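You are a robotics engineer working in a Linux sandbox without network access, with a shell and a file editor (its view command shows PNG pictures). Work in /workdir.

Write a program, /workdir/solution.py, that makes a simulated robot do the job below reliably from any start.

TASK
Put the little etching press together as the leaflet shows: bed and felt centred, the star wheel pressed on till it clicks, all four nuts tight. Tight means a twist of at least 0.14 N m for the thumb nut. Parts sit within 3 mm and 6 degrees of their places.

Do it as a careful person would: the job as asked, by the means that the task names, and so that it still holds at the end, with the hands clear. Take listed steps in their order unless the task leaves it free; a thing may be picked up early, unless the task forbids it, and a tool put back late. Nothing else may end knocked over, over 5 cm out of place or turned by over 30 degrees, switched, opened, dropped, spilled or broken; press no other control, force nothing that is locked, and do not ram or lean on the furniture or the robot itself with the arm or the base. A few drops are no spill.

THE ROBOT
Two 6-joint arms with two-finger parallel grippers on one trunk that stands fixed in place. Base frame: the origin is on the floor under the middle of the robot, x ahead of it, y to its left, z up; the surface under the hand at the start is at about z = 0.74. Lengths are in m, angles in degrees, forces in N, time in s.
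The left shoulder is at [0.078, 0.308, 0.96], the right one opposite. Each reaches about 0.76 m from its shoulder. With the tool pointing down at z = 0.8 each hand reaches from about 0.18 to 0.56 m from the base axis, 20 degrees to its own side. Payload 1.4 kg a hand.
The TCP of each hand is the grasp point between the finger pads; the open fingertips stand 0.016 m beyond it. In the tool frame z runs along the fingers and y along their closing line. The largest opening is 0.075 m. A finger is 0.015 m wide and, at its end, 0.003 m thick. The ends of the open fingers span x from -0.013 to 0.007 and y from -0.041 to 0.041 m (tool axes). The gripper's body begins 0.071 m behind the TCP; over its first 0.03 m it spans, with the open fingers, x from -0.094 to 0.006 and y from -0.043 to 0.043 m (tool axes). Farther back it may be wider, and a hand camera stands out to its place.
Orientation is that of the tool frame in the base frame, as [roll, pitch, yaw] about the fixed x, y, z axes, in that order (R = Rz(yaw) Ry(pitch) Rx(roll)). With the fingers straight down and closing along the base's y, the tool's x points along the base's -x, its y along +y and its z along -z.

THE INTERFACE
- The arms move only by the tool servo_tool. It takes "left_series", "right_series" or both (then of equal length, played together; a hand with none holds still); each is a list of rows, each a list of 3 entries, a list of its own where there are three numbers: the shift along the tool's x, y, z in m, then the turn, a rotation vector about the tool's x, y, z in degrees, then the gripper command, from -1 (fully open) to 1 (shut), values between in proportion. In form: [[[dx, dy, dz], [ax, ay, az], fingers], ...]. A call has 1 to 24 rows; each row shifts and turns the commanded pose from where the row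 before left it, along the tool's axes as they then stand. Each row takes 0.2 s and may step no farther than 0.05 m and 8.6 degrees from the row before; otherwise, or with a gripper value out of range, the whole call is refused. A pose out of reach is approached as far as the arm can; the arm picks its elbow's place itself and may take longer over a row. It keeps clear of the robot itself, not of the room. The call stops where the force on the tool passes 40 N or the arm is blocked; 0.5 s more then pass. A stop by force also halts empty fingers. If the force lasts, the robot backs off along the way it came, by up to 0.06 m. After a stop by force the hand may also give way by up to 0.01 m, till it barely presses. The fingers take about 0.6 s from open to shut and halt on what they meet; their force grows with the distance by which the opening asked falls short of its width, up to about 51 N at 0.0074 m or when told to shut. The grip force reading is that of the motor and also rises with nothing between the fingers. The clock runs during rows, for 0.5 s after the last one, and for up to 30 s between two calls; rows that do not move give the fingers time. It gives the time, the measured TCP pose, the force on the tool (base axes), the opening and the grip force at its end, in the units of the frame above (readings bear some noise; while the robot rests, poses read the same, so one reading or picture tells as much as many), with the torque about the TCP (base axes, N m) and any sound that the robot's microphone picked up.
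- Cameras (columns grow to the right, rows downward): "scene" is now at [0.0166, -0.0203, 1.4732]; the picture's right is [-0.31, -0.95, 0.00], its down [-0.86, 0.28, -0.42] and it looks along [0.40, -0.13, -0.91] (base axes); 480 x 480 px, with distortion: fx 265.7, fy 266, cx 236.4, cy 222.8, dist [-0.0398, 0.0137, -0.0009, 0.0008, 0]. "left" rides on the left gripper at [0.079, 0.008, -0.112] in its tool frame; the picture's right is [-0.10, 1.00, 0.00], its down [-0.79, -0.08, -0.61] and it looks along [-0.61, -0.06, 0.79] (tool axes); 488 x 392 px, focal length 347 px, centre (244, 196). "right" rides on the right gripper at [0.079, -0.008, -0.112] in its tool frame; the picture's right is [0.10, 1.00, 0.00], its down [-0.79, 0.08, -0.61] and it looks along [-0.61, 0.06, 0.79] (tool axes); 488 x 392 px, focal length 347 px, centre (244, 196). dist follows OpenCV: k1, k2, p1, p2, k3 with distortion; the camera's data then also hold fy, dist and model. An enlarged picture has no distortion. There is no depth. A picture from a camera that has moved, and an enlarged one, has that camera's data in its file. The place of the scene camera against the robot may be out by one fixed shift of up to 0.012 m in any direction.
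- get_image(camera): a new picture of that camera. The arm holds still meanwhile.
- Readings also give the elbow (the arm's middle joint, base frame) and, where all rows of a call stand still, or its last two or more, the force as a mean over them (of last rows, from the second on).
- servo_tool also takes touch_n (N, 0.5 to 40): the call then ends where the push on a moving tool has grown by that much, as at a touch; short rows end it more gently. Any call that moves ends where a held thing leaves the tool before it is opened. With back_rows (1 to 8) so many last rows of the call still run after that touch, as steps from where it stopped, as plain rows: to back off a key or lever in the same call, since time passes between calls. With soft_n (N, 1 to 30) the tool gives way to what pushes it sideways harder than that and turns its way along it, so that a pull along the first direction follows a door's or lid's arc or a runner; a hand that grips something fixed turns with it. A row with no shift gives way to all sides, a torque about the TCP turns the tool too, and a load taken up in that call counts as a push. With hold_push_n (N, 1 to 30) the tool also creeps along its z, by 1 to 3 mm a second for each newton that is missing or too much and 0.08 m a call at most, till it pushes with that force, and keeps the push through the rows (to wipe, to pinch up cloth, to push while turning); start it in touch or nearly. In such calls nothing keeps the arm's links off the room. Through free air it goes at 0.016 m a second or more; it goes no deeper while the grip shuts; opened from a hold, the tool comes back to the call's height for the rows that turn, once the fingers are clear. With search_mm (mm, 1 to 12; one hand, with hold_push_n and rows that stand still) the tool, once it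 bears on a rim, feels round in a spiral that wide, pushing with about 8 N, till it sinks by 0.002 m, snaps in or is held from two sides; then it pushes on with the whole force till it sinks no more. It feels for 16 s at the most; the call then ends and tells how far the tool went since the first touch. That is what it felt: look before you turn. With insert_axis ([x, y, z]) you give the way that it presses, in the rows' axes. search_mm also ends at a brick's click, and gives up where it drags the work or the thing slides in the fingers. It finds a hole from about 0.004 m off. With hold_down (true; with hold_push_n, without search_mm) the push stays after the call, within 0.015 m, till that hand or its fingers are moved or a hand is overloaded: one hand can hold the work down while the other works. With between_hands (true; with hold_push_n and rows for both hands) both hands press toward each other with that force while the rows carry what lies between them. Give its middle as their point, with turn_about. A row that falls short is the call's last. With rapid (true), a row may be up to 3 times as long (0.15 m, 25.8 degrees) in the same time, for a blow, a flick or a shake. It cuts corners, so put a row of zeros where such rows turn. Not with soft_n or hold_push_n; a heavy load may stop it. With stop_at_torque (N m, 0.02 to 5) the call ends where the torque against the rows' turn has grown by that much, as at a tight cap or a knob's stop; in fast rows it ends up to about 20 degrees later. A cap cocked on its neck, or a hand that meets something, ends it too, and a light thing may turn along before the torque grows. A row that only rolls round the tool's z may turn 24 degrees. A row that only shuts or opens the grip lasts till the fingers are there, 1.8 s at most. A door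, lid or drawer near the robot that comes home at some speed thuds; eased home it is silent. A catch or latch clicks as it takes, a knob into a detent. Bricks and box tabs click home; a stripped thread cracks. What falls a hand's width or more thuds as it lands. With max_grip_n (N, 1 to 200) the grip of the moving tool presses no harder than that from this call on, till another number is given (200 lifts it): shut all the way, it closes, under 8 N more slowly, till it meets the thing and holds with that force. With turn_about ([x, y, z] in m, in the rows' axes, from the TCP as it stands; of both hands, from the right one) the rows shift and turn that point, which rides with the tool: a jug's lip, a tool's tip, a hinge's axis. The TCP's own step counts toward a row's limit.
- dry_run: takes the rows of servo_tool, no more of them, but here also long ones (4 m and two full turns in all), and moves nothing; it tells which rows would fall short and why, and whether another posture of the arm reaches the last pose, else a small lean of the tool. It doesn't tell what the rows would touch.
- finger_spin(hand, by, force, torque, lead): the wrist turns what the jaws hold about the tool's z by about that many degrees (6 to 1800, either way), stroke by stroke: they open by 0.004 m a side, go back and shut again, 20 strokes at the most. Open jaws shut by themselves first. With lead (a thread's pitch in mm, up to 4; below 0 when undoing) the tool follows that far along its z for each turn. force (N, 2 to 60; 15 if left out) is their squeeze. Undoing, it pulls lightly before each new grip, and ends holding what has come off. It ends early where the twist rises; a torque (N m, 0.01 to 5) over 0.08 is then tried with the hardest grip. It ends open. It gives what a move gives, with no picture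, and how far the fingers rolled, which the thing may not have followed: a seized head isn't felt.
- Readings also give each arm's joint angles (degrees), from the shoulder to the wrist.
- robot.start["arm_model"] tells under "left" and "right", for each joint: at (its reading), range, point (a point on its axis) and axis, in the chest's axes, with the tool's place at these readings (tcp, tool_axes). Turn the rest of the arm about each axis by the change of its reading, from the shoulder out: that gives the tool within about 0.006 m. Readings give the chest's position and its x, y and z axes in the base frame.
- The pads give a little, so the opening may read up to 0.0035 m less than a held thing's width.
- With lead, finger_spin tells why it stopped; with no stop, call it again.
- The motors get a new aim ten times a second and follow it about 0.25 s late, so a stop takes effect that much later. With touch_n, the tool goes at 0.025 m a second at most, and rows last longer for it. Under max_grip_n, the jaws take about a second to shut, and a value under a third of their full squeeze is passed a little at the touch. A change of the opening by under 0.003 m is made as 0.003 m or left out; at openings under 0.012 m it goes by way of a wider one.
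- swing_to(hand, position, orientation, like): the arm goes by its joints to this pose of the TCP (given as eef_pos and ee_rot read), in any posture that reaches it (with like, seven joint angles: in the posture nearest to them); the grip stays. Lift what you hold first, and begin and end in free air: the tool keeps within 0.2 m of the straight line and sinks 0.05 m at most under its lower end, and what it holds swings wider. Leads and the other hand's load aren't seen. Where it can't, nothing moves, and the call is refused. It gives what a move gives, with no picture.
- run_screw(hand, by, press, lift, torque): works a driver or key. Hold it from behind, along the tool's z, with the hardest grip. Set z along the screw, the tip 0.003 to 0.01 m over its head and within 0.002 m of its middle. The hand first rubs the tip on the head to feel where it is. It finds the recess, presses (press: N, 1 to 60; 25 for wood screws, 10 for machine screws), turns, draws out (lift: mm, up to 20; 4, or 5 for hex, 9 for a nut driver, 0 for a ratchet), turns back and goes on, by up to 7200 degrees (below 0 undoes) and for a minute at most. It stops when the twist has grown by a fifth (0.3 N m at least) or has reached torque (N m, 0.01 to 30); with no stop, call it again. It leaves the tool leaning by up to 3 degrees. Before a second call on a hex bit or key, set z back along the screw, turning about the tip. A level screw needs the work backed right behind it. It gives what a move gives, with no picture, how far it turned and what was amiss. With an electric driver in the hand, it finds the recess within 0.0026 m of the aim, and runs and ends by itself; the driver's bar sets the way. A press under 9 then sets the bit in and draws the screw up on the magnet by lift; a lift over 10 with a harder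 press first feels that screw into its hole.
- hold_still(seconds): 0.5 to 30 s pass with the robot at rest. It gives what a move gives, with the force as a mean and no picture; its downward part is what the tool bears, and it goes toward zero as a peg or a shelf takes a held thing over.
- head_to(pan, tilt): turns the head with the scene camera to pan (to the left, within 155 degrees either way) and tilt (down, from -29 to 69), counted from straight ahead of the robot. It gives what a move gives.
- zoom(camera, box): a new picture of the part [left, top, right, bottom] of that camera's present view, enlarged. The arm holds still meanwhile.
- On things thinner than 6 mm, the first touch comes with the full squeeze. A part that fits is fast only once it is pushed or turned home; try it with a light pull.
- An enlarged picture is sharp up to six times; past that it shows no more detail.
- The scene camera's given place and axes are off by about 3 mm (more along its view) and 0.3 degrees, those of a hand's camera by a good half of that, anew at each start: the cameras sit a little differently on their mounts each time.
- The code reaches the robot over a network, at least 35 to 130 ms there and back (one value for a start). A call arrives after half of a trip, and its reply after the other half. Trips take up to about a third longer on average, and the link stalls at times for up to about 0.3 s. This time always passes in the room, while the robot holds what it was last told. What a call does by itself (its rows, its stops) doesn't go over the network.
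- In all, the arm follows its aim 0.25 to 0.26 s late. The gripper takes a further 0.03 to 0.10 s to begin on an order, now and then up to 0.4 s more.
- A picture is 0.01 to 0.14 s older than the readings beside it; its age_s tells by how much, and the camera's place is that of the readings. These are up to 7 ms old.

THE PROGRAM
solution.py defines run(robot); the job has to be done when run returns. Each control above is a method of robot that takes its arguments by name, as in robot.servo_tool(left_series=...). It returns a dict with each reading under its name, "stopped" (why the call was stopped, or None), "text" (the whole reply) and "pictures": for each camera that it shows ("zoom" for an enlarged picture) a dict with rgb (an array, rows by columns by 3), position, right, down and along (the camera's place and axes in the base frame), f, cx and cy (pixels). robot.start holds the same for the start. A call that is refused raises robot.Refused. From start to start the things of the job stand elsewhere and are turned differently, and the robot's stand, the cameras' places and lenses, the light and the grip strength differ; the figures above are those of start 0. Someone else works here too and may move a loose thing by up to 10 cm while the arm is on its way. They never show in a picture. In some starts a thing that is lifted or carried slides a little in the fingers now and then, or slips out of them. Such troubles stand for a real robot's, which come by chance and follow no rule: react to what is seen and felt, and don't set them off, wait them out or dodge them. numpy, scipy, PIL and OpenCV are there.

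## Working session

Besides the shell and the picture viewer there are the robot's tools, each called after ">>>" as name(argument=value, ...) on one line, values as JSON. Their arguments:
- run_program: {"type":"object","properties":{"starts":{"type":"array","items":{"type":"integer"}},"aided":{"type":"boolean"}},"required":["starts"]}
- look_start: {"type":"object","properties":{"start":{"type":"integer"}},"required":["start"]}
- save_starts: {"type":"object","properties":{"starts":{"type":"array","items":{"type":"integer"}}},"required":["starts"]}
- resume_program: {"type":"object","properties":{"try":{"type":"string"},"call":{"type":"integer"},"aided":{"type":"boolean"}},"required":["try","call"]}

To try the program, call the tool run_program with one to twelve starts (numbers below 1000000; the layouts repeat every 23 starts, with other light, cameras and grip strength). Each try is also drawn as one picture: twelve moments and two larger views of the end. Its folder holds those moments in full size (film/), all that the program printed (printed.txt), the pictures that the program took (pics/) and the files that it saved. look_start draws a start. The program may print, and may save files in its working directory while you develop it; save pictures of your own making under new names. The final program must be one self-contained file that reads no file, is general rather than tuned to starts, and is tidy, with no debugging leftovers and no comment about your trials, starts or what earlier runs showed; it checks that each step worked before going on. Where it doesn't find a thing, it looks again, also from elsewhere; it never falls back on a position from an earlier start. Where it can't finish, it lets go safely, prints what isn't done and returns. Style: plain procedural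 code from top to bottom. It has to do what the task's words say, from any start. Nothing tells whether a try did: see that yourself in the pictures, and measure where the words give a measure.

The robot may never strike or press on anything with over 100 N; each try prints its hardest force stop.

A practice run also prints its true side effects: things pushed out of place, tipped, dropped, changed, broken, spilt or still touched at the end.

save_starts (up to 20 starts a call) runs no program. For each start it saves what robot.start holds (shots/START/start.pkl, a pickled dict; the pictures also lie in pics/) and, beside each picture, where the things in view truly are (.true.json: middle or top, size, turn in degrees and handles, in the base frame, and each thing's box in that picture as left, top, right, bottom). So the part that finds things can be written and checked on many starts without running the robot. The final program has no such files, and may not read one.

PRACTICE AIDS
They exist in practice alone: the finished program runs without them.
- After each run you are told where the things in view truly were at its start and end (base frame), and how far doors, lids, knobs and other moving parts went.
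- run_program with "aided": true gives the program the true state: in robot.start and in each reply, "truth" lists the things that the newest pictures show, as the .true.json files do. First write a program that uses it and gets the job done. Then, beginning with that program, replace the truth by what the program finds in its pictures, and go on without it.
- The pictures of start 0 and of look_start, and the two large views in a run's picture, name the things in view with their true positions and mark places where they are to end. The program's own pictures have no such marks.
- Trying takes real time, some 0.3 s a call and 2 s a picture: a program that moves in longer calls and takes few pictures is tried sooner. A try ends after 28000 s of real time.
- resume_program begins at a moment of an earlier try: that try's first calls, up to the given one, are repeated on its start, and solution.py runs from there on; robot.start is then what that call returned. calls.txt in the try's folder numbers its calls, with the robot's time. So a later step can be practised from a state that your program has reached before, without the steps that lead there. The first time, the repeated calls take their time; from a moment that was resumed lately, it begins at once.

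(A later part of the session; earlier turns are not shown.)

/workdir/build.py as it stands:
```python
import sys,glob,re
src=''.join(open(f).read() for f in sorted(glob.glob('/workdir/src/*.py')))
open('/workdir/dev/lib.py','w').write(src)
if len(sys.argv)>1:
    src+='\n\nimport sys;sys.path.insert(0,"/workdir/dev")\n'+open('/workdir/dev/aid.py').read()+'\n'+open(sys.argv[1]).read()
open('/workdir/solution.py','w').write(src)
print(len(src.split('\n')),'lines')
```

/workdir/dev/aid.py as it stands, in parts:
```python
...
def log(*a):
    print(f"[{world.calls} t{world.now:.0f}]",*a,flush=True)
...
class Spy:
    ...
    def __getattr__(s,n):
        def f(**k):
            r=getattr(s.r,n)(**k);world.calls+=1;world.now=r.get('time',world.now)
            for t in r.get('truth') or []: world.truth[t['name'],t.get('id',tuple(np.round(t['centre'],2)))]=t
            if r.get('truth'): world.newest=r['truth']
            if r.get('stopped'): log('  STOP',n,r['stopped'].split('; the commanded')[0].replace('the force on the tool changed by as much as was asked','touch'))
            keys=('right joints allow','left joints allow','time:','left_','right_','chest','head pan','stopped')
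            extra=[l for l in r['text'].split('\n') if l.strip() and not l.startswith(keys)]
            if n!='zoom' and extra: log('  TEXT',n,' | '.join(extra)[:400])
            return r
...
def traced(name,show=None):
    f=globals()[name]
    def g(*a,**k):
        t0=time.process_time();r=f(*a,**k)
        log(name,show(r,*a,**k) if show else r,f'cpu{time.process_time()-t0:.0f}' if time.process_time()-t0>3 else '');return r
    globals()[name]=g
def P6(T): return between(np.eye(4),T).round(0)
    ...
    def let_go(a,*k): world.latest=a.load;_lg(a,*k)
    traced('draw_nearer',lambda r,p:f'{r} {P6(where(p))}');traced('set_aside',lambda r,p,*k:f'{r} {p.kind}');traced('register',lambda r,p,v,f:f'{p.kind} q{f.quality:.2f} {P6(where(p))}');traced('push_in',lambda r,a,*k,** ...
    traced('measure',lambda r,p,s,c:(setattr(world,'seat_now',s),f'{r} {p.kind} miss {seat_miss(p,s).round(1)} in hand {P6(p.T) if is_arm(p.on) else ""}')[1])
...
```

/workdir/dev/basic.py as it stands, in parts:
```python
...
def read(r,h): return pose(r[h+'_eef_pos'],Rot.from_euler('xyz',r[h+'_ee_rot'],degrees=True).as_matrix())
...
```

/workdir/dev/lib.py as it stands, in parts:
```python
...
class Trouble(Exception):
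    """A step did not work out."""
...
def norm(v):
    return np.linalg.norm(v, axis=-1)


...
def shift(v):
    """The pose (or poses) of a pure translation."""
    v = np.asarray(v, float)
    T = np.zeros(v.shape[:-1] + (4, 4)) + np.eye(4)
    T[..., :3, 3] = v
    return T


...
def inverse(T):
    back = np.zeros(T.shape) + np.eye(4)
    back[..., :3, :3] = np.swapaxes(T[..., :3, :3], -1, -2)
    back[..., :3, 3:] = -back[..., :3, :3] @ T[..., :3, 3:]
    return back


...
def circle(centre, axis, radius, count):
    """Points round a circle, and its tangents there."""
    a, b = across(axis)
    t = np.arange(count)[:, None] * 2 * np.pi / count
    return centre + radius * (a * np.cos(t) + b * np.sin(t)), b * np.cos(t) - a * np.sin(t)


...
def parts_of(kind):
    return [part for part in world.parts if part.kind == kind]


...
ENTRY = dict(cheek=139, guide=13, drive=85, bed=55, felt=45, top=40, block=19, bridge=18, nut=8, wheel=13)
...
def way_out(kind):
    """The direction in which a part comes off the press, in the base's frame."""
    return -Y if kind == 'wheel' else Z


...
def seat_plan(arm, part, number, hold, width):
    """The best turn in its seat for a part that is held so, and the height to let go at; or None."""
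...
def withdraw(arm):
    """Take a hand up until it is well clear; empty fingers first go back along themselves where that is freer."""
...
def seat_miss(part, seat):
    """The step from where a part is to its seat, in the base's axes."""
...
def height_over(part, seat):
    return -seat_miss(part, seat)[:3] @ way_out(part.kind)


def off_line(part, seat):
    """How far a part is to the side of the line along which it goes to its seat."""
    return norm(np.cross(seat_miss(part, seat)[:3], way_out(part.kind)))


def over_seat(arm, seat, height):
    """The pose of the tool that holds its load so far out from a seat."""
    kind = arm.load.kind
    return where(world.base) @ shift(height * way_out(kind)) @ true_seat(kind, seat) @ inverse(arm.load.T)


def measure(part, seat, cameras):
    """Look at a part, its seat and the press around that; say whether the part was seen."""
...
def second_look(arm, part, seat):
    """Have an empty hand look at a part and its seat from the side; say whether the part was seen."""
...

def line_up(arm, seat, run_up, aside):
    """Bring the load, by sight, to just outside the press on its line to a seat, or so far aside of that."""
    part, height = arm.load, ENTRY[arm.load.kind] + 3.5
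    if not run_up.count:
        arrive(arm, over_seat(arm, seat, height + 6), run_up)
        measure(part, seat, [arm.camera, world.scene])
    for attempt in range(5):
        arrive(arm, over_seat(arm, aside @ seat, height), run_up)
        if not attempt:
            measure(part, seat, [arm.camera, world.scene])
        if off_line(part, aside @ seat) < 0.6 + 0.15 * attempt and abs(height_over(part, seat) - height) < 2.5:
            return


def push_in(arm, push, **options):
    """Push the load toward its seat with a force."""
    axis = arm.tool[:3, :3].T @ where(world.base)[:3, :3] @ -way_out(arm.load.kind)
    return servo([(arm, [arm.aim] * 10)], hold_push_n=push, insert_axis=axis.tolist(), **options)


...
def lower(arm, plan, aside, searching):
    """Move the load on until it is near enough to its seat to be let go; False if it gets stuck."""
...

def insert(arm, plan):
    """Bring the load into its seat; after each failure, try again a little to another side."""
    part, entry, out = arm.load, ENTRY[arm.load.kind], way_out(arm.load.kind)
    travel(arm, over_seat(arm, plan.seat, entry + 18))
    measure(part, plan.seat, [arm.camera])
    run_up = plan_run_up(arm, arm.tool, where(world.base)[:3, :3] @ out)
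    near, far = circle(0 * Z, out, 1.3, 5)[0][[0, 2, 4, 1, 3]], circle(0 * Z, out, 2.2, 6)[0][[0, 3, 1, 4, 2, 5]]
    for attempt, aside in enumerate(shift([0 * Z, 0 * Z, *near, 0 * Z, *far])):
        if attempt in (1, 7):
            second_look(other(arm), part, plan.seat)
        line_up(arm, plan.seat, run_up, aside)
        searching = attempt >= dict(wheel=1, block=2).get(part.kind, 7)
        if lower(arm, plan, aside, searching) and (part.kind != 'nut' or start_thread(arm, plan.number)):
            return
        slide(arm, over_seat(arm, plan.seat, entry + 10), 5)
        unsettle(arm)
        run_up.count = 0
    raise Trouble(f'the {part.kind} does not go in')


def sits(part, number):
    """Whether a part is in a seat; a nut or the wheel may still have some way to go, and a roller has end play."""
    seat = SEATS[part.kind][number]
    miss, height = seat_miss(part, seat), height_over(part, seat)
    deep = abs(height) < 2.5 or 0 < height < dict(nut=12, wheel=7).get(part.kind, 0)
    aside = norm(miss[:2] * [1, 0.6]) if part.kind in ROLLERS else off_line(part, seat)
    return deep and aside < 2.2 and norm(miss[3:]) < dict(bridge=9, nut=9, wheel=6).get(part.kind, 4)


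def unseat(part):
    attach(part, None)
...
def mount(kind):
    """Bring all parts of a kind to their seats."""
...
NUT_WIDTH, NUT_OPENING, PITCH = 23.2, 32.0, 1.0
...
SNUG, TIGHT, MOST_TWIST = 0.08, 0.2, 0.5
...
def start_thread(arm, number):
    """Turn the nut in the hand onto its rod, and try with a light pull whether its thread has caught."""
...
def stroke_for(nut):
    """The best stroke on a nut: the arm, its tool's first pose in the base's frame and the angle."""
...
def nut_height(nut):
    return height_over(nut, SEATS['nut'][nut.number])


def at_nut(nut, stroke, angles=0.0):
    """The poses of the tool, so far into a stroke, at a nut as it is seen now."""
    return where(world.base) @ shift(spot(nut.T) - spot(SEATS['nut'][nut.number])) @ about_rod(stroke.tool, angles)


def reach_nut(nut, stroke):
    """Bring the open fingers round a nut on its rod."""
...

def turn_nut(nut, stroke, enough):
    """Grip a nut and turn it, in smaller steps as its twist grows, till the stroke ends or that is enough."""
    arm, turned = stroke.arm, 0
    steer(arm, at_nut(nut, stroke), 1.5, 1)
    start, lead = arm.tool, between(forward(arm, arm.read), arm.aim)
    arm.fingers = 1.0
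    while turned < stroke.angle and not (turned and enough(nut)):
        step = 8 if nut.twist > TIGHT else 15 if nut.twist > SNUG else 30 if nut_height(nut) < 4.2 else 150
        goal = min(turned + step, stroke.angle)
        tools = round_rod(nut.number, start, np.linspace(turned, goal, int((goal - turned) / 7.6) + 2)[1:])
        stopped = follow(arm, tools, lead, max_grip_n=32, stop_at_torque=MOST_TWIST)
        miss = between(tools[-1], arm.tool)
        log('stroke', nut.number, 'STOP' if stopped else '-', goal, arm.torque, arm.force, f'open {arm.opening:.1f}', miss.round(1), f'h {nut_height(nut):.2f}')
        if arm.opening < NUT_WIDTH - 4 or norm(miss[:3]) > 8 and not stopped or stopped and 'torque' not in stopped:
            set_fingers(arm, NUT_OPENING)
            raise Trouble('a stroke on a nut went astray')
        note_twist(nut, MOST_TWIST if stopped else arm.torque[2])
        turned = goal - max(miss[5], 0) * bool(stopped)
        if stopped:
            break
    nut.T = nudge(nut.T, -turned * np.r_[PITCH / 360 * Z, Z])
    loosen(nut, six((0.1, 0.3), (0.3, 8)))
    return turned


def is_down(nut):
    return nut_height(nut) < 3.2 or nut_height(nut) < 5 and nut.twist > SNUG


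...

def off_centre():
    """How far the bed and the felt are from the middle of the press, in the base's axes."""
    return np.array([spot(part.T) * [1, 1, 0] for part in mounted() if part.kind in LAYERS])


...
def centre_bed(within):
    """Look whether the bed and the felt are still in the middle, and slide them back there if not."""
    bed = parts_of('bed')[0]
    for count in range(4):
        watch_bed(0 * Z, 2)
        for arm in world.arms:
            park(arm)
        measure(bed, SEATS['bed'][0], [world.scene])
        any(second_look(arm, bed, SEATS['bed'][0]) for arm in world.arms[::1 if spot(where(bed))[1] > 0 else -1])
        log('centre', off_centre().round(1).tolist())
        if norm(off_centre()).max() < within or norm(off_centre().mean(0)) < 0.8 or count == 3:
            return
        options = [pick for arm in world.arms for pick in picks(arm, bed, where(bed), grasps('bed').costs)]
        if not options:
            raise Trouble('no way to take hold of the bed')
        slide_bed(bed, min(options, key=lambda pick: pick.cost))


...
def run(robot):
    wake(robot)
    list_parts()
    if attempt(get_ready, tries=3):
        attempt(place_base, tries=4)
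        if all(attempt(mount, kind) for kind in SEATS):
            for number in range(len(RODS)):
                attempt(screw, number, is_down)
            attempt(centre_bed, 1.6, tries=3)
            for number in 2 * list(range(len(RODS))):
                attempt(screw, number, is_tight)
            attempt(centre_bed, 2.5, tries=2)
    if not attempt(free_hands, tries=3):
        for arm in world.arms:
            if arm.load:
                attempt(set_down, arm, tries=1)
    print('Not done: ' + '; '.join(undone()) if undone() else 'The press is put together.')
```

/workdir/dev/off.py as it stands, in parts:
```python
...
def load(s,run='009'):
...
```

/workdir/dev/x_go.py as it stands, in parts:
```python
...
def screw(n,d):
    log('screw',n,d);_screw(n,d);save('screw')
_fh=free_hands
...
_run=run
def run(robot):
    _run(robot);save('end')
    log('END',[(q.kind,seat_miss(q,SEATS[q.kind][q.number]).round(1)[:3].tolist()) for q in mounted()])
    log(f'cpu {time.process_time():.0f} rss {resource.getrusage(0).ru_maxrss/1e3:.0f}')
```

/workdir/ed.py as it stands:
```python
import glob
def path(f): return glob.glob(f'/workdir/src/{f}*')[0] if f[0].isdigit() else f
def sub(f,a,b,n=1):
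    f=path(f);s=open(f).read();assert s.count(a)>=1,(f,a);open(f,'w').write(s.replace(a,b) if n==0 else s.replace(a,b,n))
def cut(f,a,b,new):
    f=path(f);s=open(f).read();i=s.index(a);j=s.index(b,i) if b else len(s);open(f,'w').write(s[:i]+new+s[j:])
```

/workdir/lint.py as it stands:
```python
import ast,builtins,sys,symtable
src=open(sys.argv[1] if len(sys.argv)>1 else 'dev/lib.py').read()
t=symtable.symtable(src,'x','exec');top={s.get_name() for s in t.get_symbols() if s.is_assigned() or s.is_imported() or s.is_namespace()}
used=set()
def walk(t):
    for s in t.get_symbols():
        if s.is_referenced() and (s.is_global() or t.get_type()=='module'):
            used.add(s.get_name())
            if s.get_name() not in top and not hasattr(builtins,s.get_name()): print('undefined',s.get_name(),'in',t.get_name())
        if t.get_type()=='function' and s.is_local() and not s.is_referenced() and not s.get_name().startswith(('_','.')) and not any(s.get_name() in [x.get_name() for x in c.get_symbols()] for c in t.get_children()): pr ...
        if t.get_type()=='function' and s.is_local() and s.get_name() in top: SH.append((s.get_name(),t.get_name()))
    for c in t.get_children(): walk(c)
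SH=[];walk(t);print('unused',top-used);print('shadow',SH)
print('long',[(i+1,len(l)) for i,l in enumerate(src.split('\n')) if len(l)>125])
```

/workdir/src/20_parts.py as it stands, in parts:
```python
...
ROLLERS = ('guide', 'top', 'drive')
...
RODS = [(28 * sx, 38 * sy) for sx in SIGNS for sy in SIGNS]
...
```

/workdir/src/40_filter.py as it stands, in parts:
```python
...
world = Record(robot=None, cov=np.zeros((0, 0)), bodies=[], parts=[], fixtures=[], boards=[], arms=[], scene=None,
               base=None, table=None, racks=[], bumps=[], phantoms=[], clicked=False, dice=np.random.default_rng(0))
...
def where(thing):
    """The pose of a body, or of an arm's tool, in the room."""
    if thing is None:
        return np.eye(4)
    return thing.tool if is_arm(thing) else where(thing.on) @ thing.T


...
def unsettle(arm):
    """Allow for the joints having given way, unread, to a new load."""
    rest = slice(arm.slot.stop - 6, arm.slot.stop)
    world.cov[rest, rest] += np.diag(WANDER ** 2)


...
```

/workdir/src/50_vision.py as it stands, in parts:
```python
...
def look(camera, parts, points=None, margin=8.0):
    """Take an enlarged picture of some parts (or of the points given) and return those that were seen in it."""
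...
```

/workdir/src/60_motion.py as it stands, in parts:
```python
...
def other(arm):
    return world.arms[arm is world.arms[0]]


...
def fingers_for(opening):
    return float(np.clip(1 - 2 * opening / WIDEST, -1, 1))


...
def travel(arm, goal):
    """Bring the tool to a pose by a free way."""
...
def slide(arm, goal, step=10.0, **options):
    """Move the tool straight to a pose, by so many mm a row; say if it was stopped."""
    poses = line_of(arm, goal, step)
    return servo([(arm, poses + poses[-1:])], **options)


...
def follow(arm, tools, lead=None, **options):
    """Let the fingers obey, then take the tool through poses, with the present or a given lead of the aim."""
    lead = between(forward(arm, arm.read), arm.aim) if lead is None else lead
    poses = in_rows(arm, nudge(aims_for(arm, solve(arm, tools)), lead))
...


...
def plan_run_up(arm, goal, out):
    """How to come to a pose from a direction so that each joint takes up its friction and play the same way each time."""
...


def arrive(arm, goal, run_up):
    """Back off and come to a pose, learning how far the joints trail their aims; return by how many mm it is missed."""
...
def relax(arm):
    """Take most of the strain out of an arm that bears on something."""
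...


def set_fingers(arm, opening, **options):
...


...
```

```bash
cd /workdir; python3 - <<'E'
from ed import *
cut('85','def insert(','def sits(','''def insert(arm, plan):
    """Bring the load into its seat, after each failure a little to another side; return the plan that worked."""
    part, entry, out = arm.load, ENTRY[arm.load.kind], way_out(arm.load.kind)
    near, far = circle(0 * Z, out, 1.3, 5)[0][[0, 2, 4, 1, 3]], circle(0 * Z, out, 2.2, 6)[0][[0, 3, 1, 4, 2, 5]]
    trials = iter(np.array([0 * Z, *near, 0 * Z, *far, 0 * Z]) * ([0.5, 1, 1] if part.kind in ROLLERS else 1))
    aside = middle = 0 * Z
    for attempt in range(14):
        travel(arm, over_seat(arm, plan.seat, entry + 18))
        measure(part, plan.seat, [arm.camera])
        if attempt in (0 if part.kind == 'drive' else 1, 7):
            second_look(other(arm), part, plan.seat)
        line_up(arm, plan.seat, shift(aside))
        searching = attempt >= dict(wheel=1, block=2).get(part.kind, 7)
        if lower(arm, plan, shift(aside), searching) and (part.kind != 'nut' or start_thread(arm, plan.number)):
            return plan
        # A roller that is caught by one end tilts, and so shows which way to go.
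        tilt = seat_miss(part, plan.seat)[3] * (part.kind in ROLLERS)
        if abs(tilt) > 1.5:
            aside = middle = np.clip(aside[1] + 1.2 * np.sign(tilt), -2.4, 2.4) * Y
        else:
            aside = middle + next(trials)
        slide(arm, over_seat(arm, plan.seat, entry + 10), 5)
        unsettle(arm)
        plan = seat_plan(arm, part, plan.number, inverse(part.T), arm.width)
        if not plan:
            raise Trouble(f'the {part.kind} has turned too far in the fingers')
    raise Trouble(f'the {part.kind} does not go in')


''')
cut('85','def line_up(','def push_in(','''def line_up(arm, seat, aside):
    """Bring the load, by sight, to just outside the press on its line to a seat, or so far aside of that."""
    part, height = arm.load, ENTRY[arm.load.kind] + 3.5
    run_up = plan_run_up(arm, arm.tool, where(world.base)[:3, :3] @ way_out(part.kind))
    arrive(arm, over_seat(arm, seat, height + 6), run_up)
    measure(part, seat, [arm.camera, world.scene])
    for attempt in range(5):
        arrive(arm, over_seat(arm, aside @ seat, height), run_up)
        if not attempt:
            measure(part, seat, [arm.camera, world.scene])
        if off_line(part, aside @ seat) < 0.6 + 0.15 * attempt and abs(height_over(part, seat) - height) < 2.5:
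            return


''')
sub('85',"        insert(arm, plan)\n","        plan = insert(arm, plan)\n")
# levels
cut('87','def is_down(','def off_centre','''def far_enough(nut, level):
    """Whether a nut is down to a level (mm over its seat) or snug; with no level, whether it is tight."""
    if level is None:
        return nut.tight
    return nut_height(nut) < level or nut_height(nut) < 5 and nut.twist > SNUG


def screw(number, level):
    """Turn the nut on a rod, stroke by stroke, down to a level or (None) tight."""
    mount('nut')
    nut = next(nut for nut in parts_of('nut') if nut.number == number)
    nut.tight = False
    if far_enough(nut, level):
        return
    stroke = stroke_for(nut)
    arm = stroke.arm
    reach_nut(nut, stroke)
    for count in range(3000 // stroke.angle):
        turned = turn_nut(nut, stroke, level)
        if far_enough(nut, level):
            break
        arm.fingers = fingers_for(NUT_OPENING)
        follow(arm, at_nut(nut, stroke, np.linspace(turned, 0, int(turned / 8) + 2)))
        if count % 2 == 0:
            look(arm.camera, [nut])
    relax(arm)
    set_fingers(arm, NUT_OPENING)
    withdraw(arm)
    if not far_enough(nut, level):
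        raise Trouble('a nut turns without coming down')


''')
sub('87','def turn_nut(nut, stroke, enough):','def turn_nut(nut, stroke, level):')
sub('87','till the stroke ends or that is enough.','till the stroke ends or it is far enough.')
sub('87','not (turned and enough(nut))','not (turned and far_enough(nut, level))')
sub('87',"if norm(off_centre()).max() < within or","if norm(off_centre()).max() < within + 0.4 * count or")
cut('90',"            for number in range(len(RODS)):\n                attempt(screw, number, is_down)","    if not attempt(free_hands","            fasten()\n")
sub('90',"def run(robot):",'''def fasten():
    """Bring the nuts down in stages, so that the bridges stay level, and tighten each of them twice over."""
    for level in (3.0, 1.7, 0.4, None, None):
        for number in range(len(RODS)):
            attempt(screw, number, level)
        if level == 3.0:
            attempt(centre_bed, 1.6, tries=3)
    attempt(centre_bed, 2.4, tries=2)


def run(robot):''')
sub('dev/x_go.py',"    log('screw',n,d);","    log('screw',n,d);")
E
python3 build.py dev/x_go.py; python3 lint.py | head -30; grep -n "stroke" runs/037_start23/printed.txt | sed -E 's/ +/ /g' | awk '{print $4,$5,$6,$(NF)}' | awk '{k=$2; if(k!=p){if(NR>1)print "";printf "nut %s:",k}; p=k; printf " %s",$4}' | cut -c1-900
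```

```text
3279 lines
unused local c in genexpr
unused local key in gather
unused local close in gap
unused local inner in gripper_shape
unused local weights in gravity_load
unused local frames in limbs
unused local screws in sway
unused local part in screens
unused local view in screens
unused local prior in fit
unused local view in floor_seen
unused local uv in floor_seen
unused local least in blobs
unused local labels in blobs
unused local stats in blobs
unused local yaws in guesses
unused local in_front in unexplained
unused local colours in search
unused local arm in carried
unused local without in obstacles
unused local height in raised
unused local inward in raised
unused local out in raised
unused local top in route
unused local up in route
unused local level in route
unused local shares in nearest_on
unused local first in servo
unused local kind in parts_of
unused local count in note_red_mark
nut -: 8.01 7.78 7.37 7.04 6.62 6.20 5.78 5.61 5.19 4.58 4.16 4.16 4.16 4.16 4.16 3.91 3.91 3.91 3.91 3.91 3.49 3.49 3.49 3.49 3.49 8.24 8.12 7.70 7.64 7.22 7.00 6.59 6.16 5.74 5.33 4.91 4.60 4.19 4.19 4.19 4.19 4.19 3.63 3.63 3.63 3.63 6.85 6.79 6.38 6.38 5.96 5.50 5.08 4.87 4.46 4.26 3.84 3.84 3.84 3.84 3.84 3.68 3.68 3.68 3.68 3.68 3.26 3.26 3.26 3.26 3.26 6.73 6.55 6.14 6.09 5.67 5.68 5.27 5.04 4.62 4.34 3.92 3.92 3.92 3.92 3.92 3.68 3.68 3.68 3.68 3.68 3.26 3.26 3.26 3.26 3.26 2.79 2.79 2.79 2.79 2.79 2.80 2.80 2.80 2.80 2.80 2.38 2.38 2.38 2.38 2.38 2.16 2.16 2.16 2.16 2.16 1.74 1.74 1.74 1.74 1.74 1.36 1.36 1.36 1.36 1.36 0.95 0.95 0.95 0.95 0.95 0.77 0.77 0.77 0.77 0.77 0.36 0.36 0.36 0.36 0.36 -0.04 -0.04 -0.04 -0.04 -0.04 -0.46 2.36 2.36 2.07 1.99 1.72 1.64 1.54 1.46 1.18 1.10 0.99 0.90 0.81 0.73 0.64 0.56 0.39 0.30 0.40 0.31 0.19 0.10 -0.01 -0.10 -0.01 -0.09 -0.22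 -0.30 -0.31 
nut way: 'stroke_for'] 'stroke_for'] 'stroke_for'] 'stroke_for'] 'stroke_for'] 'stroke_for']
nut -: -0.72 -1.08 -1.08 -1.08 -1.14 1.29
nut way: 'stroke_for'] 'stroke_for'] 'stroke_for'] 'stroke_for'] 'stroke_for'] 'stroke_for']
```

```bash
cd /workdir; python3 - <<'E'
from ed import *
sub('dev/aid.py',"            r=getattr(s.r,n)(**k);world.calls+=1;","            if world.calls>3300: print('CAP');sys.stdout.flush();raise SystemExit\n            r=getattr(s.r,n)(**k);world.calls+=1;")
sub('dev/aid.py',"traced('set_aside',lambda r,p,*k:f'{r} {p.kind}')","traced('set_aside',lambda r,p,*k:f'{r} {p.kind} {P6(where(p))}')")
E
python3 build.py dev/x_go.py; cp solution.py dev/solution_038.py; ls dev/resume.txt; python3 -c "import ast;ast.parse(open('solution.py').read())"
```

```text
3280 lines
ls: cannot access 'dev/resume.txt': No such file or directory
```

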